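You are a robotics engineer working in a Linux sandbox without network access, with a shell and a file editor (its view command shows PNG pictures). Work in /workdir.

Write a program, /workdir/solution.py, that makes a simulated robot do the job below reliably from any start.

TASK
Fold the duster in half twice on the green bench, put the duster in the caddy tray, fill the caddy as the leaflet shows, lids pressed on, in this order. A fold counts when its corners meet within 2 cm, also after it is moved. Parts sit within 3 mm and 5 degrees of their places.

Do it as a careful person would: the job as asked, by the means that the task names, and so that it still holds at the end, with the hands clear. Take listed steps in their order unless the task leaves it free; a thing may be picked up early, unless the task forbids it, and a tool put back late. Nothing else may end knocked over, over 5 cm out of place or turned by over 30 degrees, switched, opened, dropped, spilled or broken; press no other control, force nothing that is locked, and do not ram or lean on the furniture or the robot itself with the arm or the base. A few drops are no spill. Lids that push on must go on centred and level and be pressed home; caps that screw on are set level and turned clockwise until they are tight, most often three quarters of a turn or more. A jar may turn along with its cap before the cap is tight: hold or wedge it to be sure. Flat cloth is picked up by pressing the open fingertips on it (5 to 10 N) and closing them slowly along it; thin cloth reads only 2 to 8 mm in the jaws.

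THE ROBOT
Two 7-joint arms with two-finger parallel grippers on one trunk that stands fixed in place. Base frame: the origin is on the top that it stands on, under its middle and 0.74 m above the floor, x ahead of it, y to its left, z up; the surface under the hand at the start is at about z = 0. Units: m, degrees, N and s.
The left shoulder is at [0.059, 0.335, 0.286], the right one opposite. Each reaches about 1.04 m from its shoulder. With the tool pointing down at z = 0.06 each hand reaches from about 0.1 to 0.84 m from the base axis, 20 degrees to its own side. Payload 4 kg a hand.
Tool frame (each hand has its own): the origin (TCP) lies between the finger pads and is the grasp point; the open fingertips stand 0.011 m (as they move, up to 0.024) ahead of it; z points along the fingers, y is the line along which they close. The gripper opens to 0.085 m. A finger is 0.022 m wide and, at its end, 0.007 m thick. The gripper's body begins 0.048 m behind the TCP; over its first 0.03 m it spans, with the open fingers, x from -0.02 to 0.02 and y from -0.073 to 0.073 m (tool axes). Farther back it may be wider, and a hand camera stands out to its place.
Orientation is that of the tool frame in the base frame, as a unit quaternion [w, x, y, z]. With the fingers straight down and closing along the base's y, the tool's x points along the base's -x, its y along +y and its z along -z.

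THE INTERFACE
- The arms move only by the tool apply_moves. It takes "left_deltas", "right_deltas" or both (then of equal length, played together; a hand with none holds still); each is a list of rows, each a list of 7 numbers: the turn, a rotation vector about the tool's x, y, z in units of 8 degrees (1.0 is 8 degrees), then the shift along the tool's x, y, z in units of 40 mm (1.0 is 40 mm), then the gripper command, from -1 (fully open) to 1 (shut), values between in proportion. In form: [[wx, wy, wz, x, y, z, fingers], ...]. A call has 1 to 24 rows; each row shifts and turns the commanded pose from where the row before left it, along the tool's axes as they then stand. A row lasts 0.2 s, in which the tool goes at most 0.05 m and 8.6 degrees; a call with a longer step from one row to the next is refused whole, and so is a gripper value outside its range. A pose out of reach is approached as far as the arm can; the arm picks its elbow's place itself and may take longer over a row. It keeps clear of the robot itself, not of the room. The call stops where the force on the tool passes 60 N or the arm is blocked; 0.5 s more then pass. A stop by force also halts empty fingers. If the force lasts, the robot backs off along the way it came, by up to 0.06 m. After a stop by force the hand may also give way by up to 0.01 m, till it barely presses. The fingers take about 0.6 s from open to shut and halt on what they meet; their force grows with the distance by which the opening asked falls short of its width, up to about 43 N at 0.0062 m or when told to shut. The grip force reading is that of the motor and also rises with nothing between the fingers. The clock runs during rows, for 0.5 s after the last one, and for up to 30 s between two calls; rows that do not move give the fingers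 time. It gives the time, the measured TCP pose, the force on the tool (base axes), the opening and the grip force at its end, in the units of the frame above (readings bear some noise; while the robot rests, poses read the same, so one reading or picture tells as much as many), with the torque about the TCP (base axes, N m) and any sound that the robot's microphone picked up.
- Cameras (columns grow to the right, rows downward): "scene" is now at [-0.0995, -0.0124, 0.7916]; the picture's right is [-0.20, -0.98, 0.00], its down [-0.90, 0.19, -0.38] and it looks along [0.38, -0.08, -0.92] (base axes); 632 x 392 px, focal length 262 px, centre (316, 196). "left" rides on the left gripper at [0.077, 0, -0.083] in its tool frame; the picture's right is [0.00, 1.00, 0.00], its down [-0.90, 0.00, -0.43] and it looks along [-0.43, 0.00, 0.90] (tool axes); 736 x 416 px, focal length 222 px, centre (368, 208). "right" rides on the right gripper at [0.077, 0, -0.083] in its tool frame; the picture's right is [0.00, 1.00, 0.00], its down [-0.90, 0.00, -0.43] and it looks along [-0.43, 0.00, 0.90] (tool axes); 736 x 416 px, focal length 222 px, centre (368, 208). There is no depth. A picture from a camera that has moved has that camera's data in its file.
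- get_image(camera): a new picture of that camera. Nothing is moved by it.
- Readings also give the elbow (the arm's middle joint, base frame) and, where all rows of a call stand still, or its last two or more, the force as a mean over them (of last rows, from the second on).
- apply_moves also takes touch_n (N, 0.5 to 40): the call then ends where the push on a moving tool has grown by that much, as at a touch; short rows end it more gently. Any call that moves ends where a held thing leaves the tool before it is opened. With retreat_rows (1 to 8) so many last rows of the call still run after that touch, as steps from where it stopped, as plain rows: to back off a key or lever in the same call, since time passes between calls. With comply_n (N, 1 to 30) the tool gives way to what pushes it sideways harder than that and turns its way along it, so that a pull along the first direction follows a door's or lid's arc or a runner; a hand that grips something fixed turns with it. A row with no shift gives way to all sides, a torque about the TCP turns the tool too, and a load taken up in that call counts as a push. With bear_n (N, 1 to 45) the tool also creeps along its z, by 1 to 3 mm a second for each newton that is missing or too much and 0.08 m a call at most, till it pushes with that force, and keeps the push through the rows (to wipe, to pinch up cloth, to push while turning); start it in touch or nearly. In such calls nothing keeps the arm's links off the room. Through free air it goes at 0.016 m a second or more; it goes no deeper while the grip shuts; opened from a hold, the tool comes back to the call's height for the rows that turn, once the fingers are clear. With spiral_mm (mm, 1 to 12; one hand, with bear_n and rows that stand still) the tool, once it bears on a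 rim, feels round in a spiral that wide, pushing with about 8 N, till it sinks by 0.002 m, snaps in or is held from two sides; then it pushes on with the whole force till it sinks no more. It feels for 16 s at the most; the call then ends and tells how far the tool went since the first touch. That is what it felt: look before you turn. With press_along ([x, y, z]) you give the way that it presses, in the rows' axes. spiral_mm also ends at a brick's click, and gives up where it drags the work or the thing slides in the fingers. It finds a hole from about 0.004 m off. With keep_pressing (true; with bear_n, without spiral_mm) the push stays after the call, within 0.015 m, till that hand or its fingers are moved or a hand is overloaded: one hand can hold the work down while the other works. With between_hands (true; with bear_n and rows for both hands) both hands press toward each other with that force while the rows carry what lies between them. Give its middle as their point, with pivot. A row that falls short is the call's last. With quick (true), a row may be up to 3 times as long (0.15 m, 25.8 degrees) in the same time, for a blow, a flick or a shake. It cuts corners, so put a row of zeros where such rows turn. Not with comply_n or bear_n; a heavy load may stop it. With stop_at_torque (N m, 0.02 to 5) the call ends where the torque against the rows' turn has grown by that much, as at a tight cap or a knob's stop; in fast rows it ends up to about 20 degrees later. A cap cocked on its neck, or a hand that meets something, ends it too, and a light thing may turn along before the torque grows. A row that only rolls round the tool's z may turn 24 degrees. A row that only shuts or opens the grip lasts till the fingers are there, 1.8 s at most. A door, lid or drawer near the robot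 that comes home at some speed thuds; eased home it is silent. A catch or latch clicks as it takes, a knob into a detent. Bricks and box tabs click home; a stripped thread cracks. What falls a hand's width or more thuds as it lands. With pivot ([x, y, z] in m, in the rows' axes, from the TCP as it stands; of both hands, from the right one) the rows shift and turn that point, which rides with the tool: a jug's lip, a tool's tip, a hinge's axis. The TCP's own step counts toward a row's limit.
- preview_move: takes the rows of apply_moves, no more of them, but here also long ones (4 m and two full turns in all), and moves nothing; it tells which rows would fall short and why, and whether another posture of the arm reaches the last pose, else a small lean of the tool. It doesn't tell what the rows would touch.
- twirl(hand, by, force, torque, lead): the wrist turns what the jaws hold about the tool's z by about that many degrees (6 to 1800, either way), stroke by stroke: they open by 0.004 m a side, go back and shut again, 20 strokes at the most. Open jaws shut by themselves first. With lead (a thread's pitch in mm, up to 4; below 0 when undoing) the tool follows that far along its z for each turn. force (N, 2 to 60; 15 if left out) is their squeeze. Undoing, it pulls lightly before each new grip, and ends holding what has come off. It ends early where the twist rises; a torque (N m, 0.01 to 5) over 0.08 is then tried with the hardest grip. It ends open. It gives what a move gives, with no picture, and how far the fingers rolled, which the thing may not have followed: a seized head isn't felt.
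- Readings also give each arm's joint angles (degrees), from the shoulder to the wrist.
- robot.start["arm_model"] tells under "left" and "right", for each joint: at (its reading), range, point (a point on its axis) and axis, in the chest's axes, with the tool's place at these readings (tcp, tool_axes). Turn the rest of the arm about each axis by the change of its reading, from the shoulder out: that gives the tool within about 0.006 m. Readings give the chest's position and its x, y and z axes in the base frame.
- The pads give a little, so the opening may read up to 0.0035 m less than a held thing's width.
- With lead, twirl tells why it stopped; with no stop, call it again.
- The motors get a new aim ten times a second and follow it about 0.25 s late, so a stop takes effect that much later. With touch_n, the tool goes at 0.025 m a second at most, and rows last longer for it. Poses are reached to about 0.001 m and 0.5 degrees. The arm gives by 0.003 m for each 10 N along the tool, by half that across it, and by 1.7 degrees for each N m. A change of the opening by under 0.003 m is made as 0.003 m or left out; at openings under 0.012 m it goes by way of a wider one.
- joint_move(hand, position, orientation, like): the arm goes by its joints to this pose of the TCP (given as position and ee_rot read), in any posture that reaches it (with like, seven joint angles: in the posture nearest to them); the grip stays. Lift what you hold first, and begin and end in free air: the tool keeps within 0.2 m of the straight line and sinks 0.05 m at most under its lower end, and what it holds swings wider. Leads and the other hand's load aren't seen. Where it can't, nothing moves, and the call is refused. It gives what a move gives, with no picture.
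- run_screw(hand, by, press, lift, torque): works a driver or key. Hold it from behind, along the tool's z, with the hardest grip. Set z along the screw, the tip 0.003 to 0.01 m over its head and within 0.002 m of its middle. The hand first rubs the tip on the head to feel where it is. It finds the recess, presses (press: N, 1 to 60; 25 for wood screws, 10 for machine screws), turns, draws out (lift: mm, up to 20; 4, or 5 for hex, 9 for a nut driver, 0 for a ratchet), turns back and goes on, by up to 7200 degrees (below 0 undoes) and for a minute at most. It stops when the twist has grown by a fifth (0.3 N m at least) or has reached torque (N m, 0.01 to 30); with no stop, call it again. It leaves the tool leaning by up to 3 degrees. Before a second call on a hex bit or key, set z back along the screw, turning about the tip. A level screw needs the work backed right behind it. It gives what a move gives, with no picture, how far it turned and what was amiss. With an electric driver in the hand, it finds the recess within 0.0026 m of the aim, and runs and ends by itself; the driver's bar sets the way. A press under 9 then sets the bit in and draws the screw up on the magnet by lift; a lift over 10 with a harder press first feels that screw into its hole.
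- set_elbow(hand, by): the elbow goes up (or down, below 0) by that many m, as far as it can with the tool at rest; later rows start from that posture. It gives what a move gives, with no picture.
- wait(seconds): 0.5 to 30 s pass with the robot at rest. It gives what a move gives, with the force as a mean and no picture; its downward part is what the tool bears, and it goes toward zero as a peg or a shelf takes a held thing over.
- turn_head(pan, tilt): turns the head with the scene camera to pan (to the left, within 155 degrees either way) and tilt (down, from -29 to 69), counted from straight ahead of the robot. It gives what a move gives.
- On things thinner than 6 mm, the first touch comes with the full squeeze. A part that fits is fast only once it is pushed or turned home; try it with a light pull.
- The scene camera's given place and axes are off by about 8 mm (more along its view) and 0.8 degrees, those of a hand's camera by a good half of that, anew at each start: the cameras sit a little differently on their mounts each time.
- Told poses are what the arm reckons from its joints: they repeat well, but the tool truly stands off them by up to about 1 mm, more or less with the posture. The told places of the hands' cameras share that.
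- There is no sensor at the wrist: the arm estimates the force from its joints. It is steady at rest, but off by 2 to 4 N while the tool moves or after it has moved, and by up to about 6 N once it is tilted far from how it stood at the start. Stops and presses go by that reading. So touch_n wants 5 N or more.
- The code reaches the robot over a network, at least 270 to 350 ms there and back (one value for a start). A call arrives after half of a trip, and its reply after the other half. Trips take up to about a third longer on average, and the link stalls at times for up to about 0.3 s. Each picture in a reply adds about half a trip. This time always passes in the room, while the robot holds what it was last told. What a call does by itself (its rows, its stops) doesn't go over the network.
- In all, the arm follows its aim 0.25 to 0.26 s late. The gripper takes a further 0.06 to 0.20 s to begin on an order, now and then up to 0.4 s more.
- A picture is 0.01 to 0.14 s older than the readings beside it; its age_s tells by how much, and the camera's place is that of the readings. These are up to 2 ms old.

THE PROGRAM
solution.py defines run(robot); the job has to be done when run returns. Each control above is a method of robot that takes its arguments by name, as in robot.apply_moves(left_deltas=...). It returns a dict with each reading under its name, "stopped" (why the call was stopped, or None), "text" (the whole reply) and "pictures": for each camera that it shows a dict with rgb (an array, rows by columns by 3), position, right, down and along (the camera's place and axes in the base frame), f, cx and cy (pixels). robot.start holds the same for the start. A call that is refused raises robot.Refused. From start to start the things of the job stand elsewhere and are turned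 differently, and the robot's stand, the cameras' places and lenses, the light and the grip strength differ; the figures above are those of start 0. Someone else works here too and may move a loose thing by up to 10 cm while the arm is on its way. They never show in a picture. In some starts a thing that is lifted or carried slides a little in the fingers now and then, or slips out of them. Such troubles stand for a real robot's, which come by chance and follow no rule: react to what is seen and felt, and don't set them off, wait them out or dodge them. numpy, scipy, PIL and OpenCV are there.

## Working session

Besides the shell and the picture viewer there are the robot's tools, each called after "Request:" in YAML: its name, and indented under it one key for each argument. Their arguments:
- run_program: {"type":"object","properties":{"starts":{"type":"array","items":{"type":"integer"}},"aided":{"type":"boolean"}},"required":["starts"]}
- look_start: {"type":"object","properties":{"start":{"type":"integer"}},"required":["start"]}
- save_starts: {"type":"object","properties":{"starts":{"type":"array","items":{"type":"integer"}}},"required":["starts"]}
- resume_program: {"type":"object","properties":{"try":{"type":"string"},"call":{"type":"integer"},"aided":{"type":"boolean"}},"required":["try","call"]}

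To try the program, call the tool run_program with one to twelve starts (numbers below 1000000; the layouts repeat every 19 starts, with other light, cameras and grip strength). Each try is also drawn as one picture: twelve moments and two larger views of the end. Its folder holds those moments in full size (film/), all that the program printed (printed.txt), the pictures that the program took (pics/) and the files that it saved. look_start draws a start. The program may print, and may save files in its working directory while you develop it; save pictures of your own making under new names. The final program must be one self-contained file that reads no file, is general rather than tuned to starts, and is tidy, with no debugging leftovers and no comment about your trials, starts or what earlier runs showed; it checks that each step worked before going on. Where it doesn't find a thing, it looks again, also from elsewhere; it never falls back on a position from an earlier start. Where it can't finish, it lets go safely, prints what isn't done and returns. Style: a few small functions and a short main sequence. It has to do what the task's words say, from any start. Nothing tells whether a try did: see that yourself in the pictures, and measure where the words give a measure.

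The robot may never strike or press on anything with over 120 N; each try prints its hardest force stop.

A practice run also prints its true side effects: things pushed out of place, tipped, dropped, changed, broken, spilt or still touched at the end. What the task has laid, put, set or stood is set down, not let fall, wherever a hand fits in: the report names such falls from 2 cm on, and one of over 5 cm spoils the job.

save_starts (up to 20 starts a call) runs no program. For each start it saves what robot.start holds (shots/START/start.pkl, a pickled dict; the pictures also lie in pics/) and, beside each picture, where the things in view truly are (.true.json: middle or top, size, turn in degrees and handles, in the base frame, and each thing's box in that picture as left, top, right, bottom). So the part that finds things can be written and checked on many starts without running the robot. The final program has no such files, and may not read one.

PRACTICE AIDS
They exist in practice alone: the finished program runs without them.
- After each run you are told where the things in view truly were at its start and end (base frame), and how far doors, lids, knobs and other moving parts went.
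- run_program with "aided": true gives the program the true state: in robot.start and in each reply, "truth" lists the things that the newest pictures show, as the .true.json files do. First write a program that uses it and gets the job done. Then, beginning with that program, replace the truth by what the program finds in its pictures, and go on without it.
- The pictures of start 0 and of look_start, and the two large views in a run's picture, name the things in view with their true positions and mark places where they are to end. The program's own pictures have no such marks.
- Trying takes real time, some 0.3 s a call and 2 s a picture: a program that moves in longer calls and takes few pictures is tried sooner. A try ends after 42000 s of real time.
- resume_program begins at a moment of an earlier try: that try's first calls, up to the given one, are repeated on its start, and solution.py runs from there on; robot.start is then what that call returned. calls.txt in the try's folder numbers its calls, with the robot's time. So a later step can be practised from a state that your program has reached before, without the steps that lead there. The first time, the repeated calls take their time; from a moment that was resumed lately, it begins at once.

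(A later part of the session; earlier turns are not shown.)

Request:
run_program:
  starts: [392,411,430,398,417,436,396,415,381,383,402]
  aided: true

```text
start 392: the program ran to its end; ended at 1057 s after 504 calls; force stops 0; side effects: none; picture: runs/042_start392/film.png
truly, at the start (base frame, m): duster middle [0.398, 0.289, 0.018], its own corners [[0.33, 0.22, 0.01], [0.308, 0.315, 0.005], [0.453, 0.268, 0.025], [0.455, 0.212, 0.001]], 21% lying open; green bench top [0.375, -0.185, 0.0], turned 90.0 degrees; caddy tray top [0.415, -0.128, 0.018], turned 90.0 degrees; small cleaner bottle middle [0.499, -0.549, 0.015], turned -180.0 degrees; small cream bottle middle [0.346, -0.538, 0.015], turned 178.0 degrees; polish tin middle [0.25, -0.06, 0.026], turned -90.0 degrees; polish tin middle [0.25, -0.145, 0.026], turned -90.0 degrees; shine brush middle [0.237, -0.427, 0.028], turned -90.0 degrees; polish knob middle [0.409, -0.53, 0.014], turned 6.0 degrees; polish lid middle [0.218, -0.314, 0.017], turned 170.0 degrees; polish lid middle [0.219, -0.219, 0.017], turned 100.0 degrees; care caddy middle [0.415, -0.207, 0.026], turned -90.0 degrees; caddy board middle [0.365, -0.255, 0.006], turned -90.0 degrees; caddy leaflet middle [0.649, -0.196, 0.133], turned -88.0 degrees
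truly, at the end (base frame, m): duster middle [0.419, -0.117, 0.022], its own corners [[0.357, -0.039, 0.026], [0.369, -0.034, 0.022], [0.352, -0.041, 0.021], [0.354, -0.041, 0.023]], 27% lying open; green bench top [0.375, -0.185, 0.0], turned 90.0 degrees; caddy tray top [0.415, -0.128, 0.018], turned 90.0 degrees; small oil bottle middle [0.486, -0.262, 0.059], turned 112.0 degrees; small cleaner bottle middle [0.485, -0.31, 0.059], turned 117.0 degrees; small cream bottle middle [0.486, -0.357, 0.059], turned 69.0 degrees; polish tin middle [0.419, -0.271, 0.032], turned -58.0 degrees; polish tin middle [0.419, -0.349, 0.032], turned -84.0 degrees; shine brush middle [0.35, -0.285, 0.034], turned -89.0 degrees; polish knob middle [0.35, -0.359, 0.041], turned -27.0 degrees; polish lid middle [0.419, -0.271, 0.042], turned 178.0 degrees; polish lid middle [0.419, -0.349, 0.042], turned 112.0 degrees; caddy board middle [0.365, -0.255, 0.006], turned -90.0 degrees; care caddy middle [0.416, -0.207, 0.026], turned -90.0 degrees; leather coin purse middle [0.405, 0.496, 0.008], turned -4.0 degrees; caddy leaflet middle [0.649, -0.196, 0.133], turned -88.0 degrees
truly, parts that move: brown mailer right inner wall turns from 90 (shut) to 0 (open) degrees: 0 at the start, 0 to 0 on the way, 0 at the end; brown mailer right lid wing turns from 90 (shut) to 0 (open) degrees: 0 at the start, 0 to 0 on the way, 0 at the end; brown mailer right wall top turns from 90 (shut) to 0 (open) degrees: 0 at the start, 0 to 0 on the way, 0 at the end
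The duster lies folded in the tray and the caddy is filled.

start 411: the program ran to its end; ended at 1118 s after 536 calls; force stops 0; side effects: none; picture: runs/042_start411/film.png
truly, at the start (base frame, m): duster middle [0.399, 0.289, 0.018], its own corners [[0.331, 0.219, 0.01], [0.308, 0.315, 0.005], [0.453, 0.268, 0.025], [0.455, 0.212, 0.001]], 21% lying open; green bench top [0.375, -0.185, 0.0], turned 90.0 degrees; caddy tray top [0.415, -0.128, 0.018], turned 90.0 degrees; small oil bottle middle [0.221, -0.546, 0.015], turned 180.0 degrees; small cleaner bottle middle [0.499, -0.549, 0.015], turned -180.0 degrees; small cream bottle middle [0.346, -0.538, 0.015], turned 178.0 degrees; polish tin middle [0.25, -0.06, 0.026], turned -90.0 degrees; polish tin middle [0.25, -0.145, 0.026], turned -90.0 degrees; shine brush middle [0.237, -0.427, 0.028], turned -90.0 degrees; polish knob middle [0.409, -0.53, 0.014], turned 5.0 degrees; polish lid middle [0.218, -0.314, 0.017], turned 170.0 degrees; polish lid middle [0.219, -0.219, 0.017], turned 100.0 degrees; care caddy middle [0.415, -0.207, 0.026], turned -90.0 degrees; caddy board middle [0.365, -0.255, 0.006], turned -90.0 degrees; caddy leaflet middle [0.649, -0.196, 0.133], turned -88.0 degrees
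truly, at the end (base frame, m): duster middle [0.422, -0.122, 0.022], its own corners [[0.36, -0.044, 0.025], [0.358, -0.047, 0.021], [0.36, -0.041, 0.021], [0.371, -0.038, 0.019]], 27% lying open; green bench top [0.375, -0.185, 0.0], turned 90.0 degrees; caddy tray top [0.415, -0.128, 0.018], turned 90.0 degrees; small oil bottle middle [0.485, -0.262, 0.059], turned 111.0 degrees; small cleaner bottle middle [0.485, -0.31, 0.059], turned 117.0 degrees; small cream bottle middle [0.485, -0.357, 0.059], turned 69.0 degrees; polish tin middle [0.419, -0.27, 0.032], turned -56.0 degrees; polish tin middle [0.419, -0.349, 0.032], turned -84.0 degrees; shine brush middle [0.349, -0.286, 0.034], turned -90.0 degrees; polish knob middle [0.35, -0.36, 0.041], turned -27.0 degrees; polish lid middle [0.419, -0.27, 0.042], turned -177.0 degrees; polish lid middle [0.419, -0.349, 0.042], turned 110.0 degrees; caddy board middle [0.365, -0.255, 0.006], turned -90.0 degrees; care caddy middle [0.415, -0.207, 0.026], turned -90.0 degrees; leather coin purse middle [0.405, 0.496, 0.008], turned -4.0 degrees; caddy leaflet middle [0.649, -0.196, 0.133], turned -88.0 degrees
truly, parts that move: brown mailer right inner wall turns from 90 (shut) to 0 (open) degrees: 0 at the start, 0 to 0 on the way, 0 at the end; brown mailer right lid wing turns from 90 (shut) to 0 (open) degrees: 0 at the start, 0 to 0 on the way, 0 at the end; brown mailer right wall top turns from 90 (shut) to 0 (open) degrees: 0 at the start, 0 to 0 on the way, 0 at the end
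The duster lies folded in the tray and the caddy is filled.

start 430: the program ran to its end; ended at 1158 s after 559 calls; force stops 0; side effects: none; picture: runs/042_start430/film.png
truly, at the start (base frame, m): duster middle [0.398, 0.289, 0.018], its own corners [[0.33, 0.22, 0.01], [0.308, 0.315, 0.005], [0.453, 0.268, 0.025], [0.455, 0.212, 0.001]], 21% lying open; green bench top [0.375, -0.185, 0.0], turned 90.0 degrees; caddy tray top [0.415, -0.128, 0.018], turned 90.0 degrees; small oil bottle middle [0.221, -0.546, 0.015], turned 180.0 degrees; small cleaner bottle middle [0.499, -0.549, 0.015], turned -180.0 degrees; small cream bottle middle [0.346, -0.538, 0.015], turned 178.0 degrees; polish tin middle [0.25, -0.06, 0.026], turned -90.0 degrees; polish tin middle [0.25, -0.145, 0.026], turned -90.0 degrees; shine brush middle [0.237, -0.427, 0.028], turned -90.0 degrees; polish knob middle [0.409, -0.53, 0.014], turned 6.0 degrees; polish lid middle [0.218, -0.314, 0.017], turned 170.0 degrees; polish lid middle [0.219, -0.219, 0.017], turned 100.0 degrees; caddy leaflet middle [0.649, -0.196, 0.133], turned -88.0 degrees; care caddy middle [0.415, -0.207, 0.026], turned -90.0 degrees; caddy board middle [0.365, -0.255, 0.006], turned -90.0 degrees
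truly, at the end (base frame, m): duster middle [0.572, 0.179, 0.005], its own corners [[0.484, 0.218, 0.001], [0.472, 0.205, 0.001], [0.473, 0.204, 0.003], [0.519, 0.236, 0.008]], 27% lying open; green bench top [0.375, -0.185, 0.0], turned 90.0 degrees; caddy tray top [0.415, -0.128, 0.018], turned 90.0 degrees; small oil bottle middle [0.221, -0.546, 0.015], turned 180.0 degrees; small cleaner bottle middle [0.499, -0.549, 0.015], turned -180.0 degrees; small cream bottle middle [0.346, -0.538, 0.015], turned 178.0 degrees; polish tin middle [0.25, -0.06, 0.026], turned -90.0 degrees; polish tin middle [0.25, -0.145, 0.026], turned -90.0 degrees; shine brush middle [0.237, -0.427, 0.028], turned -90.0 degrees; polish knob middle [0.409, -0.53, 0.014], turned 6.0 degrees; polish lid middle [0.218, -0.314, 0.017], turned 170.0 degrees; polish lid middle [0.219, -0.219, 0.017], turned 100.0 degrees; care caddy middle [0.415, -0.207, 0.026], turned -90.0 degrees; caddy board middle [0.365, -0.255, 0.006], turned -90.0 degrees; caddy leaflet middle [0.649, -0.196, 0.133], turned -88.0 degrees; leather coin purse middle [0.405, 0.496, 0.008], turned -4.0 degrees
truly, parts that move: brown mailer right inner wall turns from 90 (shut) to 0 (open) degrees: 0 at the start, 0 to 0 on the way, 0 at the end; brown mailer right outer wall turns from 90 (shut) to 0 (open) degrees: -0 at the start, -0 to -0 on the way, -0 at the end; brown mailer right lid wing turns from 90 (shut) to 0 (open) degrees: 0 at the start, 0 to 0 on the way, 0 at the end; brown mailer right wall top turns from 90 (shut) to 0 (open) degrees: 0 at the start, 0 to 0 on the way, 0 at the end
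duster: stopped in row 6 (right hand): the held thing left the tool; the commanded pose is now the measured one; trying again

start 398: the program ran to its end; ended at 1177 s after 583 calls; force stops 0; side effects: none; picture: runs/042_start398/film.png
truly, at the start (base frame, m): duster middle [0.341, 0.354, 0.02], its own corners [[0.29, 0.325, 0.001], [0.259, 0.388, 0.008], [0.353, 0.327, 0.05], [0.395, 0.26, 0.001]], 20% lying open; green bench top [0.375, -0.135, 0.0], turned 90.0 degrees; caddy tray top [0.415, -0.078, 0.018], turned 90.0 degrees; small oil bottle middle [0.391, -0.481, 0.015], turned 0.0 degrees; small cleaner bottle middle [0.509, -0.429, 0.053], turned -2.0 degrees; small cream bottle middle [0.413, -0.37, 0.053], turned 23.0 degrees; polish tin middle [0.219, -0.016, 0.026], turned 172.0 degrees; polish tin middle [0.211, -0.095, 0.026], turned 57.0 degrees; shine brush middle [0.2, -0.347, 0.027], turned -177.0 degrees; polish knob middle [0.297, -0.395, 0.035], turned -90.0 degrees; polish lid middle [0.25, -0.267, 0.017], turned 90.0 degrees; polish lid middle [0.207, -0.188, 0.017], turned 166.0 degrees; care caddy middle [0.415, -0.157, 0.026], turned -90.0 degrees; caddy board middle [0.365, -0.205, 0.006], turned -90.0 degrees; caddy leaflet middle [0.671, -0.203, 0.133], turned -87.0 degrees
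truly, at the end (base frame, m): duster middle [0.42, 0.342, 0.007], its own corners [[0.524, 0.399, 0.001], [0.247, 0.426, 0.004], [0.289, 0.271, 0.001], [0.552, 0.26, 0.001]], 63% lying open; green bench top [0.375, -0.135, 0.0], turned 90.0 degrees; caddy tray top [0.415, -0.078, 0.018], turned 90.0 degrees; small oil bottle middle [0.391, -0.481, 0.015], turned 0.0 degrees; small cleaner bottle middle [0.509, -0.429, 0.053], turned -2.0 degrees; small cream bottle middle [0.413, -0.37, 0.053], turned 23.0 degrees; polish tin middle [0.219, -0.016, 0.026], turned 172.0 degrees; polish tin middle [0.211, -0.095, 0.026], turned 57.0 degrees; shine brush middle [0.2, -0.347, 0.027], turned -177.0 degrees; polish knob middle [0.297, -0.395, 0.035], turned -90.0 degrees; polish lid middle [0.25, -0.267, 0.017], turned 90.0 degrees; polish lid middle [0.207, -0.188, 0.017], turned 166.0 degrees; balm tin middle [0.275, 0.546, 0.008], turned -85.0 degrees; care caddy middle [0.415, -0.157, 0.026], turned -90.0 degrees; leather coin purse middle [0.405, 0.546, 0.008], turned -4.0 degrees; caddy board middle [0.365, -0.205, 0.006], turned -90.0 degrees
truly, parts that move: brown mailer right inner wall turns from 90 (shut) to 0 (open) degrees: 0 at the start, 0 to 0 on the way, 0 at the end; brown mailer right lid wing turns from 90 (shut) to 0 (open) degrees: 0 at the start, 0 to 0 on the way, 0 at the end; brown mailer right back ear turns from 90 (shut) to 0 (open) degrees: 0 at the start, 0 to 0 on the way, 0 at the end; brown mailer right outer wall turns from 90 (shut) to 0 (open) degrees: -0 at the start, -0 to -0 on the way, -0 at the end; brown mailer right wall top turns from 90 (shut) to 0 (open) degrees: 0 at the start, 0 to 0 on the way, 0 at the end; brown mailer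 right front ear turns from 90 (shut) to 0 (open) degrees: -0 at the start, -0 to -0 on the way, -0 at the end
duster: the fingers closed on nothing; trying again
duster: stopped in row 5 (right hand): the held thing left the tool; the commanded pose is now the measured one; trying again

start 417: the program ran to its end; ended at 1103 s after 520 calls; force stops 0; side effects: none; picture: runs/042_start417/film.png
truly, at the start (base frame, m): duster middle [0.341, 0.354, 0.02], its own corners [[0.29, 0.325, 0.001], [0.259, 0.388, 0.008], [0.353, 0.327, 0.05], [0.395, 0.26, 0.001]], 20% lying open; green bench top [0.375, -0.135, 0.0], turned 90.0 degrees; caddy tray top [0.415, -0.078, 0.018], turned 90.0 degrees; small oil bottle middle [0.391, -0.481, 0.015], turned 0.0 degrees; small cleaner bottle middle [0.509, -0.429, 0.053], turned -2.0 degrees; small cream bottle middle [0.413, -0.37, 0.053], turned 23.0 degrees; polish tin middle [0.219, -0.016, 0.026], turned 172.0 degrees; polish tin middle [0.211, -0.095, 0.026], turned 57.0 degrees; shine brush middle [0.2, -0.347, 0.027], turned -177.0 degrees; polish knob middle [0.297, -0.395, 0.035], turned -90.0 degrees; polish lid middle [0.25, -0.267, 0.017], turned 90.0 degrees; polish lid middle [0.207, -0.188, 0.017], turned 166.0 degrees; care caddy middle [0.415, -0.157, 0.026], turned -90.0 degrees; caddy board middle [0.365, -0.205, 0.006], turned -90.0 degrees; caddy leaflet middle [0.671, -0.203, 0.133], turned -87.0 degrees
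truly, at the end (base frame, m): duster middle [0.418, -0.07, 0.022], its own corners [[0.35, 0.002, 0.023], [0.352, 0.005, 0.023], [0.364, 0.011, 0.019], [0.355, 0.002, 0.025]], 27% lying open; green bench top [0.375, -0.135, 0.0], turned 90.0 degrees; caddy tray top [0.416, -0.078, 0.018], turned 90.0 degrees; small oil bottle middle [0.486, -0.211, 0.059], turned -57.0 degrees; small cleaner bottle middle [0.486, -0.26, 0.059], turned 58.0 degrees; small cream bottle middle [0.486, -0.307, 0.059], turned 31.0 degrees; polish tin middle [0.419, -0.221, 0.032], turned -178.0 degrees; polish tin middle [0.419, -0.298, 0.032], turned 67.0 degrees; shine brush middle [0.349, -0.235, 0.034], turned -90.0 degrees; polish knob middle [0.35, -0.31, 0.041], turned -106.0 degrees; polish lid middle [0.419, -0.221, 0.042], turned 84.0 degrees; polish lid middle [0.419, -0.298, 0.042], turned 166.0 degrees; caddy board middle [0.365, -0.205, 0.006], turned -90.0 degrees; care caddy middle [0.416, -0.157, 0.026], turned -90.0 degrees; leather coin purse middle [0.405, 0.546, 0.008], turned -4.0 degrees; caddy leaflet middle [0.671, -0.203, 0.133], turned -87.0 degrees
truly, parts that move: brown mailer right inner wall turns from 90 (shut) to 0 (open) degrees: 0 at the start, 0 to 0 on the way, 0 at the end; brown mailer right lid wing turns from 90 (shut) to 0 (open) degrees: 0 at the start, 0 to 0 on the way, 0 at the end; brown mailer right wall top turns from 90 (shut) to 0 (open) degrees: 0 at the start, 0 to 0 on the way, 0 at the end
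The duster lies folded in the tray and the caddy is filled.

start 436: the program ran to its end; ended at 1065 s after 556 calls; force stops 0; side effects: none; picture: runs/042_start436/film.png
truly, at the start (base frame, m): duster middle [0.341, 0.354, 0.02], its own corners [[0.29, 0.325, 0.001], [0.259, 0.388, 0.008], [0.353, 0.327, 0.05], [0.395, 0.26, 0.001]], 20% lying open; green bench top [0.375, -0.135, 0.0], turned 90.0 degrees; caddy tray top [0.415, -0.078, 0.018], turned 90.0 degrees; small oil bottle middle [0.391, -0.481, 0.015], turned 0.0 degrees; small cleaner bottle middle [0.509, -0.429, 0.053], turned -2.0 degrees; small cream bottle middle [0.413, -0.37, 0.053], turned 23.0 degrees; polish tin middle [0.219, -0.016, 0.026], turned 172.0 degrees; polish tin middle [0.211, -0.095, 0.026], turned 57.0 degrees; shine brush middle [0.2, -0.347, 0.027], turned -177.0 degrees; polish knob middle [0.297, -0.395, 0.035], turned -90.0 degrees; polish lid middle [0.25, -0.267, 0.017], turned 90.0 degrees; polish lid middle [0.207, -0.188, 0.017], turned 166.0 degrees; care caddy middle [0.415, -0.157, 0.026], turned -90.0 degrees; caddy board middle [0.365, -0.205, 0.006], turned -90.0 degrees; caddy leaflet middle [0.671, -0.203, 0.133], turned -87.0 degrees
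truly, at the end (base frame, m): duster middle [0.38, 0.207, 0.002], its own corners [[0.219, 0.34, 0.001], [0.508, 0.366, 0.001], [0.542, 0.073, 0.001], [0.249, 0.049, 0.001]], 99% lying open; green bench top [0.375, -0.135, 0.0], turned 90.0 degrees; caddy tray top [0.415, -0.078, 0.018], turned 90.0 degrees; small oil bottle middle [0.391, -0.481, 0.015], turned 0.0 degrees; small cleaner bottle middle [0.509, -0.429, 0.053], turned -2.0 degrees; small cream bottle middle [0.413, -0.37, 0.053], turned 23.0 degrees; polish tin middle [0.219, -0.016, 0.026], turned 172.0 degrees; polish tin middle [0.211, -0.095, 0.026], turned 57.0 degrees; shine brush middle [0.2, -0.347, 0.027], turned -177.0 degrees; polish knob middle [0.297, -0.395, 0.035], turned -90.0 degrees; polish lid middle [0.25, -0.267, 0.017], turned 90.0 degrees; polish lid middle [0.207, -0.188, 0.017], turned 166.0 degrees; care caddy middle [0.415, -0.157, 0.026], turned -90.0 degrees; caddy board middle [0.365, -0.205, 0.006], turned -90.0 degrees; caddy leaflet middle [0.671, -0.203, 0.133], turned -87.0 degrees
truly, parts that move: brown mailer right inner wall turns from 90 (shut) to 0 (open) degrees: 0 at the start, 0 to 0 on the way, 0 at the end; brown mailer right outer wall turns from 90 (shut) to 0 (open) degrees: -0 at the start, -0 to -0 on the way, -0 at the end; brown mailer right wall top turns from 90 (shut) to 0 (open) degrees: 0 at the start, 0 to 0 on the way, 0 at the end

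start 396: the program ran to its end; ended at 940 s after 432 calls; force stops 0; side effects: none; picture: runs/042_start396/film.png
truly, at the start (base frame, m): duster middle [0.372, 0.397, 0.021], its own corners [[0.32, 0.367, 0.001], [0.292, 0.436, 0.003], [0.402, 0.368, 0.029], [0.413, 0.305, 0.001]], 20% lying open; green bench top [0.375, -0.085, 0.0], turned 90.0 degrees; caddy tray top [0.415, -0.028, 0.018], turned 90.0 degrees; small oil bottle middle [0.309, -0.325, 0.053], turned 101.0 degrees; small cleaner bottle middle [0.486, -0.442, 0.015], turned -179.0 degrees; small cream bottle middle [0.36, -0.345, 0.053], turned -90.0 degrees; polish tin middle [0.196, 0.053, 0.023], turned 125.0 degrees; polish tin middle [0.25, -0.045, 0.026], turned -90.0 degrees; shine brush middle [0.206, -0.399, 0.025], turned 26.0 degrees; polish knob middle [0.363, -0.438, 0.014], turned -10.0 degrees; polish lid middle [0.25, -0.217, 0.017], turned 90.0 degrees; polish lid middle [0.226, -0.139, 0.017], turned -116.0 degrees; caddy leaflet middle [0.663, -0.095, 0.133], turned -87.0 degrees; care caddy middle [0.415, -0.107, 0.026], turned -90.0 degrees; caddy board middle [0.365, -0.155, 0.006], turned -90.0 degrees
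truly, at the end (base frame, m): duster middle [0.414, -0.023, 0.022], its own corners [[0.347, 0.049, 0.023], [0.355, 0.054, 0.019], [0.345, 0.051, 0.019], [0.347, 0.048, 0.021]], 27% lying open; green bench top [0.375, -0.085, 0.0], turned 90.0 degrees; caddy tray top [0.416, -0.028, 0.018], turned 90.0 degrees; small oil bottle middle [0.487, -0.163, 0.059], turned 113.0 degrees; small cleaner bottle middle [0.487, -0.211, 0.059], turned 99.0 degrees; small cream bottle middle [0.487, -0.258, 0.059], turned -96.0 degrees; polish tin middle [0.419, -0.171, 0.032], turned 159.0 degrees; polish tin middle [0.421, -0.249, 0.032], turned -104.0 degrees; shine brush middle [0.351, -0.186, 0.034], turned 91.0 degrees; polish knob middle [0.351, -0.259, 0.041], turned 70.0 degrees; polish lid middle [0.419, -0.171, 0.042], turned 92.0 degrees; polish lid middle [0.421, -0.249, 0.042], turned -115.0 degrees; caddy board middle [0.365, -0.155, 0.006], turned -90.0 degrees; care caddy middle [0.416, -0.107, 0.026], turned -90.0 degrees; leather coin purse middle [0.405, 0.596, 0.008], turned -4.0 degrees; balm tin middle [0.275, 0.596, 0.008], turned -85.0 degrees
truly, parts that move: brown mailer right inner wall turns from 90 (shut) to 0 (open) degrees: 0 at the start, 0 to 0 on the way, 0 at the end; brown mailer right lid wing turns from 90 (shut) to 0 (open) degrees: 0 at the start, 0 to 0 on the way, 0 at the end; brown mailer right wall top turns from 90 (shut) to 0 (open) degrees: 0 at the start, 0 to 0 on the way, 0 at the end
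The duster lies folded in the tray and the caddy is filled.

start 415: the program ran to its end; ended at 1266 s after 639 calls; force stops 0; side effects: none; picture: runs/042_start415/film.png
truly, at the start (base frame, m): duster middle [0.372, 0.397, 0.021], its own corners [[0.32, 0.367, 0.001], [0.292, 0.436, 0.003], [0.402, 0.368, 0.029], [0.413, 0.305, 0.001]], 20% lying open; green bench top [0.375, -0.085, 0.0], turned 90.0 degrees; caddy tray top [0.415, -0.028, 0.018], turned 90.0 degrees; small oil bottle middle [0.309, -0.325, 0.053], turned 101.0 degrees; small cleaner bottle middle [0.486, -0.442, 0.015], turned -179.0 degrees; small cream bottle middle [0.36, -0.345, 0.053], turned -90.0 degrees; polish tin middle [0.196, 0.053, 0.023], turned 125.0 degrees; polish tin middle [0.25, -0.045, 0.026], turned -90.0 degrees; shine brush middle [0.206, -0.399, 0.025], turned 26.0 degrees; polish knob middle [0.363, -0.438, 0.014], turned -10.0 degrees; polish lid middle [0.25, -0.217, 0.017], turned 90.0 degrees; polish lid middle [0.226, -0.139, 0.017], turned -116.0 degrees; care caddy middle [0.415, -0.107, 0.026], turned -90.0 degrees; caddy leaflet middle [0.663, -0.095, 0.133], turned -87.0 degrees; caddy board middle [0.365, -0.155, 0.006], turned -90.0 degrees
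truly, at the end (base frame, m): duster middle [0.42, -0.02, 0.022], its own corners [[0.356, 0.059, 0.021], [0.375, 0.065, 0.019], [0.363, 0.059, 0.024], [0.357, 0.055, 0.024]], 27% lying open; green bench top [0.375, -0.085, 0.0], turned 90.0 degrees; caddy tray top [0.415, -0.028, 0.018], turned 90.0 degrees; small oil bottle middle [0.486, -0.161, 0.059], turned 91.0 degrees; small cleaner bottle middle [0.486, -0.209, 0.059], turned 100.0 degrees; small cream bottle middle [0.486, -0.257, 0.059], turned -84.0 degrees; polish tin middle [0.419, -0.171, 0.032], turned 159.0 degrees; polish tin middle [0.418, -0.248, 0.032], turned -103.0 degrees; shine brush middle [0.35, -0.184, 0.034], turned 90.0 degrees; polish knob middle [0.35, -0.259, 0.041], turned 63.0 degrees; polish lid middle [0.419, -0.171, 0.042], turned 75.0 degrees; polish lid middle [0.418, -0.248, 0.042], turned -123.0 degrees; caddy board middle [0.365, -0.155, 0.006], turned -90.0 degrees; care caddy middle [0.415, -0.107, 0.026], turned -90.0 degrees; leather coin purse middle [0.405, 0.596, 0.008], turned -4.0 degrees; balm tin middle [0.275, 0.596, 0.008], turned -85.0 degrees
truly, parts that move: brown mailer right inner wall turns from 90 (shut) to 0 (open) degrees: 0 at the start, 0 to 0 on the way, 0 at the end; brown mailer right wall top turns from 90 (shut) to 0 (open) degrees: 0 at the start, 0 to 0 on the way, 0 at the end; brown mailer right lid wing turns from 90 (shut) to 0 (open) degrees: 0 at the start, 0 to 0 on the way, 0 at the end
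The duster lies folded in the tray and the caddy is filled.

start 381: the program ran to its end; ended at 1235 s after 605 calls; force stops 0; side effects: none; picture: runs/042_start381/film.png
truly, at the start (base frame, m): duster middle [0.391, 0.361, 0.022], its own corners [[0.322, 0.299, 0.005], [0.308, 0.387, 0.001], [0.439, 0.337, 0.025], [0.438, 0.268, 0.001]], 20% lying open; green bench top [0.325, -0.135, 0.0], turned 90.0 degrees; caddy tray top [0.365, -0.078, 0.018], turned 90.0 degrees; small oil bottle middle [0.414, -0.489, 0.015], turned 2.0 degrees; small cleaner bottle middle [0.264, -0.383, 0.053], turned -104.0 degrees; small cream bottle middle [0.31, -0.395, 0.053], turned -90.0 degrees; polish tin middle [0.184, 0.043, 0.021], turned -31.0 degrees; polish tin middle [0.175, -0.051, 0.026], turned -46.0 degrees; shine brush middle [0.185, -0.407, 0.028], turned -102.0 degrees; polish knob middle [0.26, -0.432, 0.035], turned 76.0 degrees; polish lid middle [0.192, -0.315, 0.017], turned -172.0 degrees; polish lid middle [0.178, -0.169, 0.017], turned -65.0 degrees; care caddy middle [0.365, -0.157, 0.026], turned -90.0 degrees; caddy leaflet middle [0.593, -0.259, 0.133], turned -90.0 degrees; caddy board middle [0.315, -0.205, 0.006], turned -90.0 degrees
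truly, at the end (base frame, m): duster middle [0.51, 0.253, 0.002], its own corners [[0.669, 0.388, 0.001], [0.64, 0.096, 0.001], [0.356, 0.116, 0.002], [0.391, 0.396, 0.019]], 98% lying open; green bench top [0.325, -0.135, 0.0], turned 90.0 degrees; caddy tray top [0.365, -0.078, 0.018], turned 90.0 degrees; small oil bottle middle [0.414, -0.489, 0.015], turned 2.0 degrees; small cleaner bottle middle [0.264, -0.383, 0.053], turned -104.0 degrees; small cream bottle middle [0.31, -0.395, 0.053], turned -90.0 degrees; polish tin middle [0.184, 0.043, 0.021], turned -31.0 degrees; polish tin middle [0.175, -0.051, 0.026], turned -46.0 degrees; shine brush middle [0.185, -0.407, 0.028], turned -102.0 degrees; polish knob middle [0.26, -0.432, 0.035], turned 76.0 degrees; polish lid middle [0.192, -0.315, 0.017], turned -172.0 degrees; polish lid middle [0.178, -0.169, 0.017], turned -65.0 degrees; care caddy middle [0.365, -0.157, 0.026], turned -90.0 degrees; caddy board middle [0.315, -0.205, 0.006], turned -90.0 degrees; caddy leaflet middle [0.593, -0.259, 0.133], turned -90.0 degrees; leather coin purse middle [0.355, 0.546, 0.008], turned -4.0 degrees
truly, parts that move: brown mailer right inner wall turns from 90 (shut) to 0 (open) degrees: 0 at the start, 0 to 0 on the way, 0 at the end; brown mailer right lid wing turns from 90 (shut) to 0 (open) degrees: 0 at the start, 0 to 0 on the way, 0 at the end; brown mailer right outer wall turns from 90 (shut) to 0 (open) degrees: -0 at the start, -0 to -0 on the way, -0 at the end; brown mailer right front ear turns from 90 (shut) to 0 (open) degrees: -0 at the start, -0 to -0 on the way, -0 at the end; brown mailer right wall top turns from 90 (shut) to 0 (open) degrees: 0 at the start, 0 to 0 on the way, 0 at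 the end; brown mailer right back ear turns from 90 (shut) to 0 (open) degrees: 0 at the start, 0 to 0 on the way, 0 at the end
duster: stopped in row 4 (right hand): the held thing left the tool; the commanded pose is now the measured one; trying again

start 383: the program ran to its end; ended at 887 s after 427 calls; force stops 0; side effects: none; picture: runs/042_start383/film.png
truly, at the start (base frame, m): duster middle [0.337, 0.361, 0.019], its own corners [[0.265, 0.293, 0.001], [0.25, 0.381, 0.011], [0.421, 0.375, 0.001], [0.403, 0.288, 0.001]], 23% lying open; green bench top [0.325, -0.135, 0.0], turned 90.0 degrees; caddy tray top [0.365, -0.078, 0.018], turned 90.0 degrees; small oil bottle middle [0.47, -0.489, 0.015], turned 2.0 degrees; small cream bottle middle [0.443, -0.368, 0.053], turned 72.0 degrees; polish tin middle [0.2, -0.01, 0.026], turned -90.0 degrees; polish tin middle [0.171, -0.096, 0.026], turned 12.0 degrees; shine brush middle [0.178, -0.351, 0.028], turned -77.0 degrees; polish knob middle [0.381, -0.396, 0.035], turned -117.0 degrees; polish lid middle [0.2, -0.267, 0.017], turned 90.0 degrees; polish lid middle [0.166, -0.17, 0.017], turned 173.0 degrees; care caddy middle [0.365, -0.157, 0.026], turned -90.0 degrees; caddy leaflet middle [0.616, -0.127, 0.133], turned -89.0 degrees; caddy board middle [0.315, -0.205, 0.006], turned -90.0 degrees
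truly, at the end (base frame, m): duster middle [0.369, -0.069, 0.021], its own corners [[0.308, 0.009, 0.024], [0.316, 0.011, 0.019], [0.308, 0.013, 0.02], [0.316, -0.007, 0.026]], 27% lying open; green bench top [0.325, -0.135, 0.0], turned 90.0 degrees; caddy tray top [0.365, -0.078, 0.018], turned 90.0 degrees; small oil bottle middle [0.436, -0.211, 0.059], turned 66.0 degrees; small cleaner bottle middle [0.436, -0.259, 0.059], turned 3.0 degrees; small cream bottle middle [0.436, -0.307, 0.059], turned 65.0 degrees; polish tin middle [0.369, -0.22, 0.032], turned -49.0 degrees; polish tin middle [0.369, -0.298, 0.032], turned 23.0 degrees; shine brush middle [0.299, -0.235, 0.034], turned -90.0 degrees; polish knob middle [0.3, -0.309, 0.041], turned -115.0 degrees; polish lid middle [0.369, -0.22, 0.042], turned 82.0 degrees; polish lid middle [0.369, -0.298, 0.042], turned -170.0 degrees; caddy board middle [0.315, -0.205, 0.006], turned -90.0 degrees; care caddy middle [0.365, -0.157, 0.026], turned -90.0 degrees; leather coin purse middle [0.355, 0.546, 0.008], turned -4.0 degrees; caddy leaflet middle [0.616, -0.127, 0.133], turned -89.0 degrees
truly, parts that move: brown mailer right inner wall turns from 90 (shut) to 0 (open) degrees: 0 at the start, 0 to 0 on the way, 0 at the end; brown mailer right outer wall turns from 90 (shut) to 0 (open) degrees: -0 at the start, -0 to -0 on the way, -0 at the end; brown mailer right wall top turns from 90 (shut) to 0 (open) degrees: 0 at the start, 0 to 0 on the way, 0 at the end
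The duster lies folded in the tray and the caddy is filled.

start 402: the program ran to its end; ended at 956 s after 452 calls; force stops 0; side effects: none; picture: runs/042_start402/film.png
truly, at the start (base frame, m): duster middle [0.337, 0.361, 0.019], its own corners [[0.265, 0.293, 0.001], [0.25, 0.381, 0.011], [0.421, 0.375, 0.001], [0.403, 0.288, 0.001]], 23% lying open; green bench top [0.325, -0.135, 0.0], turned 90.0 degrees; caddy tray top [0.365, -0.078, 0.018], turned 90.0 degrees; small oil bottle middle [0.47, -0.489, 0.015], turned 2.0 degrees; small cleaner bottle middle [0.212, -0.481, 0.015], turned 0.0 degrees; small cream bottle middle [0.443, -0.368, 0.053], turned 72.0 degrees; polish tin middle [0.2, -0.01, 0.026], turned -90.0 degrees; polish tin middle [0.171, -0.096, 0.026], turned 12.0 degrees; shine brush middle [0.178, -0.351, 0.028], turned -77.0 degrees; polish knob middle [0.381, -0.396, 0.035], turned -117.0 degrees; polish lid middle [0.2, -0.267, 0.017], turned 90.0 degrees; polish lid middle [0.166, -0.17, 0.017], turned 173.0 degrees; caddy leaflet middle [0.616, -0.127, 0.133], turned -89.0 degrees; care caddy middle [0.365, -0.157, 0.026], turned -90.0 degrees; caddy board middle [0.315, -0.205, 0.006], turned -90.0 degrees
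truly, at the end (base frame, m): duster middle [0.369, -0.066, 0.022], its own corners [[0.31, 0.012, 0.023], [0.317, 0.015, 0.019], [0.308, 0.016, 0.019], [0.308, 0.013, 0.021]], 27% lying open; green bench top [0.325, -0.135, 0.0], turned 90.0 degrees; caddy tray top [0.365, -0.078, 0.018], turned 90.0 degrees; small oil bottle middle [0.435, -0.211, 0.059], turned 6.0 degrees; small cleaner bottle middle [0.435, -0.261, 0.059], turned 33.0 degrees; small cream bottle middle [0.435, -0.308, 0.059], turned 80.0 degrees; polish tin middle [0.368, -0.221, 0.032], turned -126.0 degrees; polish tin middle [0.368, -0.299, 0.032], turned 0.0 degrees; shine brush middle [0.299, -0.236, 0.034], turned -90.0 degrees; polish knob middle [0.3, -0.309, 0.041], turned -115.0 degrees; polish lid middle [0.368, -0.221, 0.042], turned 97.0 degrees; polish lid middle [0.368, -0.299, 0.042], turned 164.0 degrees; caddy board middle [0.315, -0.205, 0.006], turned -90.0 degrees; care caddy middle [0.365, -0.157, 0.026], turned -90.0 degrees; leather coin purse middle [0.355, 0.546, 0.008], turned -4.0 degrees; caddy leaflet middle [0.616, -0.127, 0.133], turned -89.0 degrees
truly, parts that move: brown mailer right outer wall turns from 90 (shut) to 0 (open) degrees: -0 at the start, -0 to -0 on the way, -0 at the end; brown mailer right inner wall turns from 90 (shut) to 0 (open) degrees: 0 at the start, 0 to 0 on the way, 0 at the end; brown mailer right front ear turns from 90 (shut) to 0 (open) degrees: -0 at the start, -0 to -0 on the way, -0 at the end; brown mailer right wall top turns from 90 (shut) to 0 (open) degrees: 0 at the start, 0 to 0 on the way, 0 at the end
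The duster lies folded in the tray and the caddy is filled.
```

```bash
cd /workdir && python3 dev/seq.py 042; for d in runs/042_*; do tail -1 $d/log.txt; done | tr '\n' ' '; python3 dev/t_f7.py 042 | cut -c1-200
```

```text
381 34:.2 d 48:.47 d 64:.71 d 79:.84h-hh d 94:.85h-hh d 109:.87h-hh d 128:.94hhh d 143:.94hhh d 158:.93hhh d 177:.94hhh SF+[28,25] 200:.85h--h d 215:.86h--h S-[20,39] 245:.85hhhh d 260:.99hhhh 293:L2g[5,4] 328:L4g16 349:g23 H[39] 365:.29 d 380:.29 s7+[76,36] !slip 414:.26 d 429:.33 d 443:.27 d 458:.32 d 473:.36 d 488:.39 s13-[45,25] 518:.48 d 534:.48 s18+[25,31] 562:.87hhh d 581:.97hhh- d 596:.97hhh- d
383 32:.23 d 50:.54 d 65:.8 d 84:.96hhh d 103:.95hhhh d 118:.98hhhh d 137:.96hhhh 164:L2g[8,25] 200:L4g22 221:L4g22 DONE 887 2/0 2/0 1/0 1/0 1/0 1/0 1/0 1/0 1/0 gap 22 [4,88,-5]
392 33:.21 d 48:.44 d 65:.51 d 80:.54 d 96:.55 s18-[40,32] 123:.86hhh d 139:.86hhh d 154:.97hhh d 169:.97hhh d 184:.99hhhh 208:L2g[10,7] 243:L4g42 262:L4g18 DONE 1057 1/0 1/0 0/0 0/0 0/0 1/0 1/0 1/0 0/0 gap 18 [3,90,-4]
396 29:.2 d 44:.45 d 59:.64 d 75:.65 s19-[56,26] 102:.9hhhh d 117:.98hhhh 141:L2g[5,7] 176:L4g14 195:L4g11 DONE 939 2/0 1/0 2/0 0/0 1/0 1/0 1/0 2/0 1/0 gap 10 [-2,84,-4]
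398 29:.2 d 44:.41 d 59:.46 d 74:.47 s15-[27,23] 100:.75 d 115:.9hh-- d 130:.86hh-- d 145:.8 d 160:.79 s17F-[20,20] 186:.77 d 201:.77 !empty 232:.73 d 250:.75 s14+[43,74] 284:.73 d 299:.85-hh d 314:.84-hh s20-[23,55] 340:.77 d 355:.83-hhh d 370:.84-hhh s16+[23,20] 397:.7 d 412:.72 s20-[23,70] !slip 439:.16 d 453:.17 H[62] 470:.25 d 485:.28 H[51] 501:.3 d 516:.36 d 531:.39 s11-[20,59] 559:.49 d 574:.61 d
402 29:.23 d 43:.54 d 59:.79 d 74:.96hhhh d 89:.94hhhh d 104:.98hhhh d 119:.95hhhh S-[43,23] 144:.81-hhh d 162:.99hhhh 190:L2g[9,4] 227:L4g14 248:L4g10 DONE 956 1/0 1/0 0/0 0/0 1/0 1/0 0/0 1/0 1/0 gap 9 [4,91,-4]
411 30:.21 d 45:.45 d 60:.51 d 75:.76 d 90:.95hh d 105:.96hhh d 120:.97hh d 135:.98hhh SF-[24,24] 163:.84-hh- d 179:.84-hh- S+[24,24] 205:.84hhhh d 221:.99hhhh 245:L2g[8,7] 280:L4g15 299:L4g15 DONE 1117 1/0 2/0 1/0 1/0 0/0 0/0 1/0 1/0 1/0 gap 16 [7,85,-4]
415 32:.2 d 47:.4 d 63:.52 d 78:.53 s20-[56,24] 105:.79 d 121:.9hh- d 136:.89hhh- d 151:.9hhh- d 166:.79 s21F+[36,20] 191:.73 d 206:.75 s22-[41,32] 234:.77 d 249:.9hh- d 264:.91hh- S+[24,24] 289:.81hhhh d 304:.9hhhh d 320:.98hhhh 344:L2g[9,5] 379:L4g33 398:L4g20 DONE 1265 1/0 1/0 1/0 1/0 1/0 1/0 1/0 2/0 1/0 gap 21 [5,87,-4]
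417 33:.2 d 48:.4 d 64:.46 d 79:.46 s15-[65,36] 105:.78 d 122:.9-hh- d 137:.91hhh- d 152:.93hhh- d 167:.84-h-- s18F+[60,20] 192:.76 d 207:.76 S-[53,32] 232:.9hhhh d 247:.99hhhh 271:L2g[4,5] 306:L4g18 325:L4g17 DONE 1102 1/0 1/0 1/0 0/0 1/0 0/0 1/0 1/0 1/0 gap 17 [2,87,-4]
430 33:.21 d 48:.44 d 65:.51 d 80:.85hhh d 95:.92h--h d 110:.89hh-- d 126:.91hh-- d 141:.92hh-- SF-[56,24] 167:.83-hh- d 182:.85-hh- s20-[24,52] !slip 210:.18 d 225:.21 d 240:.21 H[44] 257:.35 d 272:.37 H[24] 288:.4 d 304:.45 d 319:.62 d 334:.73 d 349:.75 d 365:.75 d 379:.74 s21F+[24,48] 404:.8 d 420:.83-h d 435:.84h s19-[24,48] 461:.79 d 476:.97hhhh d 491:.99hhhh 515:L2g[4,8] 550:g56 d
436 29:.2 d 44:.38 d 60:.47 d 75:.46 s15-[40,64] 101:.76 d 116:.79 d 131:.83hhh- d 146:.8 d 161:.82hhh- d 176:.8 SF-[24,20] 199:.84-hh- d 214:.86-hh- H[79] 250:.38 d 265:.38 H[48] 281:.26 d 299:.31 d 314:.33 H[20] 330:.42 d 346:.39 S+[24,59] 372:.62 d 387:.77 d 402:.85hhh d 417:.86h-hh d 435:.87hhh d 449:.86h-hh SF+[24,24] 472:.82h--h d 487:.83h--h S-[15,24] 514:.88hhhh d 532:.97hhhh d 547:.98hhhh d
[ 2150] RSS 369 [ 1230] RSS 367 [ 1502] RSS 369 [ 1388] RSS 367 [ 2145] RSS 369 [ 1361] RSS 367 [ 1568] RSS 367 [ 1976] RSS 367 [ 1674] RSS 367 [ 1952] RSS 369 [ 1852] RSS 367 042:381 [0.0039, 0.0045] P [135 133 133 131] hung [134 134 130 128] x [  1   3  13 -10] laid [133 133 117 132] y [31 26 32 29] end [-16 -15   0 -14] 16
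042:383 [0.0032, 0.0052] P [136 126 133 120] hung [129 130 136 126] x [-14  11  13 -16] laid [134 122 133 122] y [25 23 27 10] end [ 0 12  0 12] 22
042:392 [0.0044, 0.0036] P [136 114 124 133] hung [132 123 139 134] x [-9  4  2 -7] laid [133  92 134 132] y [31 20 24 28] end [ 1 42  0  2] 42
042:396 [0.0059, 0.005] P [138 131 135 131] hung [131 132 137 135] x [-12   9  11  -6] laid [134 121 135 133] y [27 25 24 25] end [ 1 14  0  2] 14
042:402 [0.004, 0.0029] P [136 126 135 133] hung [129 133 137 137] x [-5  6  9 -7] laid [132 120 133 134] y [31 25 28 28] end [ 0 13  0 -1] 14
042:411 [0.0036, 0.0055] P [136 131 135 130] hung [129 132 136 129] x [-22   1   1  14] laid [134 134 132 120] y [29 24 26 29] end [-2 -2  0 12] 15
042:415 [0.0044, 0.0032] P [130 120 135 133] hung [138 124 125 132] x [ -5  21 -15 -13] laid [134 101 130 133] y [24 15 27 21] end [-4 28  0 -3] 33
042:417 [0.0053, 0.0041] P [132 136 132 130] hung [136 135 130 130] x [-5 -5 16 -9] laid [135 134 118 132] y [21 23 26 23] end [-17 -16   0 -14] 18
042:430 [0.0036, 0.0048] P [134 136 131 104] hung [131 137 136  80] x [ 10   7  -8 -15] laid [114 131 131  75] y [32 26 27 33] end [17  0  0 55] 56
```

```bash
cd /workdir && for s in 392 415 430 383 381; do echo == $s; grep -E "VIEW|pinched|hung|laid|lifted" runs/042_start$s/log.txt | awk '/ L 2 /{p=NR} {a[NR]=$0} END{for(i=p-4;i<=p+8&&i<=NR;i++) print a[i]}' | cut -c9-200; done
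```

```text
== 392
VIEW 184 t 363 L None [506,428] [288,291,290,290] bl [0,4,1,1] w 4 hem 4 open 0.99 off [5,3,2,4] z[1,1,1,3] hhhh
    pinched 195 [0.0032, 0.0023] [[-148,-269,1],[-126,26,1],[132,19,1],[112,-277,2]]
    hung 198 [0.0029, 0.0023] [[-206,-188,32],[2,13,33],[13,24,30],[-188,-193,29]]
    laid 200 [0.0029, 0.0023] [[-290,-103,3],[-81,104,2],[-73,110,1],[-284,-100,1]]
VIEW 208 t 415 L 2 [383,442] [148,301,148,291] bl [2,3,4,1] w 1 hem 9 open 0.52 GAP [10,7] z[3,2,1,1]
  lifted 0.0036
  lifted 0.0044
    pinched 229 [0.0044, 0.0036] [[-113,-76,3],[57,99,2],[64,106,1],[-109,-77,1]]
    hung 232 [0.004, 0.0036] [[-9,25,33],[4,11,42],[2,19,26],[-7,22,31]]
    laid 234 [0.004, 0.0036] [[-133,31,3],[-92,20,1],[-134,24,1],[-132,28,2]]
VIEW 243 t 499 L 4 [344,318] [147,152,146,151] bl [2,1,4,3] w 1 hem 5 open 0.26 GAP 42 [[1,6,3],[42,-5,1],[0,0,1],[2,3,2]]
    laid 254 [0.004] [[-109,145,25],[-96,150,22],[-113,143,20],[-111,143,23]]
VIEW 262 t 540 L 4 [422,88] [156,158,148,147] bl [2,8,5,4] w 2 hem 11 open 0.27 GAP 18 [[5,2,26],[17,7,22],[0,0,21],[2,0,23]]
== 415
VIEW 320 t 623 L None [422,360] [293,292,293,288] bl [4,2,4,8] w 3 hem 5 open 0.98 off [6,2,2,10] z[3,4,1,1] hhhh
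    pinched 331 [0.002, 0.0024] [[131,18,3],[-129,26,4],[-146,-265,1],[112,-278,1]]
    hung 334 [0.002, 0.0024] [[22,12,30],[-11,34,36],[-204,-183,30],[-194,-185,29]]
    laid 336 [0.002, 0.0024] [[-71,108,1],[-79,107,7],[-287,-100,3],[-282,-100,2]]
VIEW 344 t 671 L 2 [384,391] [145,298,150,296] bl [0,2,6,2] w 2 hem 6 open 0.52 GAP [9,5] z[1,6,3,2]
  lifted 0.0032
  lifted 0.0044
    pinched 365 [0.0044, 0.0032] [[73,107,1],[64,102,7],[-108,-81,4],[-105,-81,2]]
    hung 368 [0.0041, 0.0032] [[-5,20,27],[21,14,41],[-15,21,40],[-13,16,33]]
    laid 370 [0.0041, 0.0032] [[-134,24,2],[-101,15,1],[-130,27,6],[-133,21,5]]
VIEW 379 t 752 L 4 [343,314] [150,151,147,152] bl [3,4,6,3] w 2 hem 9 open 0.26 GAP 33 [[-4,-3,2],[28,-12,1],[0,0,6],[-3,-6,5]]
    laid 390 [0.0036] [[-109,144,21],[-90,150,19],[-102,144,24],[-108,140,24]]
VIEW 398 t 794 L 4 [422,84] [158,157,145,151] bl [3,8,4,6] w 2 hem 12 open 0.27 GAP 20 [[-7,0,21],[11,6,19],[0,0,24],[-6,-4,24]]
== 430
VIEW 491 t 989 L None [498,443] [293,291,290,290] bl [2,3,2,2] w 2 hem 4 open 0.99 off [0,3,3,3] z[2,1,4,3] hhhh
    pinched 502 [0.0024, 0.0048] [[-124,41,2],[130,0,1],[77,-291,5],[-166,-251,3]]
    hung 505 [0.0024, 0.0024] [[9,25,33],[9,19,31],[-186,-196,28],[-195,-185,30]]
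    laid 507 [0.0024, 0.0024] [[-76,109,3],[-73,106,1],[-281,-104,1],[-284,-98,6]]
VIEW 515 t 1045 L 2 [383,443] [147,296,147,292] bl [1,4,4,1] w 2 hem 4 open 0.51 GAP [4,8] z[3,1,1,6]
  lifted 0.0048
  lifted 0.0036
    pinched 536 [0.0036, 0.0048] [[81,107,4],[84,107,1],[-105,-79,1],[-91,-51,5]]
    hung 539 [0.0036, 0.0048] [[10,21,34],[7,16,28],[-8,18,29],[-15,29,85]]
    laid 541 [0.0032, 0.0048] [[-114,32,1],[-131,26,1],[-131,27,2],[-75,33,9]]
VIEW 550 t 1138 L None [344,320] [144,157,147,153] bl [9,7,4,5] w 4 hem 46 open 0.26 GAP 56 [[17,4,1],[0,-2,1],[0,0,2],[55,6,9]]
== 383
VIEW 137 t 260 L None [403,374] [293,286,280,291] bl [6,3,2,17] w 10 hem 4 open 0.96 off [5,6,3,21] z[1,1,1,1] hhhh
    pinched 148 [0.0023, 0.0023] [[-171,-254,1],[-122,38,1],[131,14,1],[87,-270,1]]
    hung 151 [0.0023, 0.002] [[-197,-187,30],[4,25,37],[5,26,28],[-186,-181,35]]
    laid 153 [0.0023, 0.002] [[-285,-100,1],[-74,106,3],[-73,113,1],[-260,-100,3]]
VIEW 164 t 318 L 2 [384,440] [298,144,291,150] bl [4,2,0,1] w 3 hem 8 open 0.52 GAP [8,25] z[1,3,1,4]
  lifted 0.0052
  lifted 0.0032
    pinched 186 [0.0032, 0.0052] [[-110,-80,1],[70,105,3],[71,113,1],[-89,-80,4]]
    hung 189 [0.0032, 0.0029] [[-14,25,36],[11,20,35],[13,25,29],[-16,12,39]]
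    laid 191 [0.0032, 0.0029] [[-134,25,5],[-122,23,1],[-133,27,2],[-122,10,8]]
VIEW 200 t 409 L 4 [319,314] [151,151,145,151] bl [2,2,4,3] w 1 hem 5 open 0.27 GAP 22 [[0,-2,5],[12,-4,1],[0,0,2],[12,-17,8]]
    laid 212 [0.0052] [[-107,143,25],[-98,145,19],[-106,147,21],[-99,127,27]]
VIEW 221 t 453 L 4 [371,84] [154,158,147,148] bl [2,6,2,4] w 2 hem 9 open 0.27 GAP 22 [[0,-5,24],[8,-2,19],[0,0,20],[8,-20,26]]
== 381
VIEW 260 t 514 L None [393,371] [292,286,295,294] bl [3,5,3,2] w 3 hem 4 open 0.99 off [1,4,1,1] z[1,1,4,1] hhhh
    pinched 273 [0.0025, 0.0025] [[168,-254,1],[125,39,1],[-132,4,2],[-90,-288,1]]
    hung 276 [0.0025, 0.0025] [[-185,-204,28],[14,10,28],[3,25,33],[-199,-187,31]]
    laid 278 [0.0025, 0.0025] [[-287,-103,1],[-78,105,1],[-79,108,5],[-286,-99,2]]
VIEW 293 t 586 L 2 [384,440] [146,294,150,296] bl [1,3,4,2] w 3 hem 4 open 0.51 GAP [5,4] z[1,1,5,2]
  lifted 0.0045
  lifted 0.0039
    pinched 314 [0.0039, 0.0045] [[-109,-79,1],[78,108,1],[78,108,5],[-107,-76,3]]
    hung 317 [0.0039, 0.0045] [[1,24,31],[3,23,31],[13,22,35],[-10,24,37]]
    laid 319 [0.0039, 0.0045] [[-133,31,2],[-133,26,1],[-117,32,2],[-132,29,4]]
VIEW 328 t 668 L 4 [318,319] [147,151,148,151] bl [3,2,5,3] w 1 hem 7 open 0.26 GAP 16 [[-16,-1,2],[-15,-6,1],[0,0,2],[-14,-3,4]]
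    laid 340 [0.0039] [[-121,125,20],[-118,133,19],[-105,142,20],[-117,124,23]]
VIEW 349 t 711 L None [369,78] [161,157,147,147] bl [1,11,5,8] w 2 hem 18 open 0.27 GAP 23 [[-16,-17,20],[-13,-9,19],[0,0,20],[-12,-18,23]]
```

```bash
cd /workdir && python3 dev/views.py 042 5 0.8 392:169,184,208,243,262 415:304,320,344,379,398 430:476,491,515,550 383:137 381:260,293,328,349 383:164
```

```text
(no output)
```

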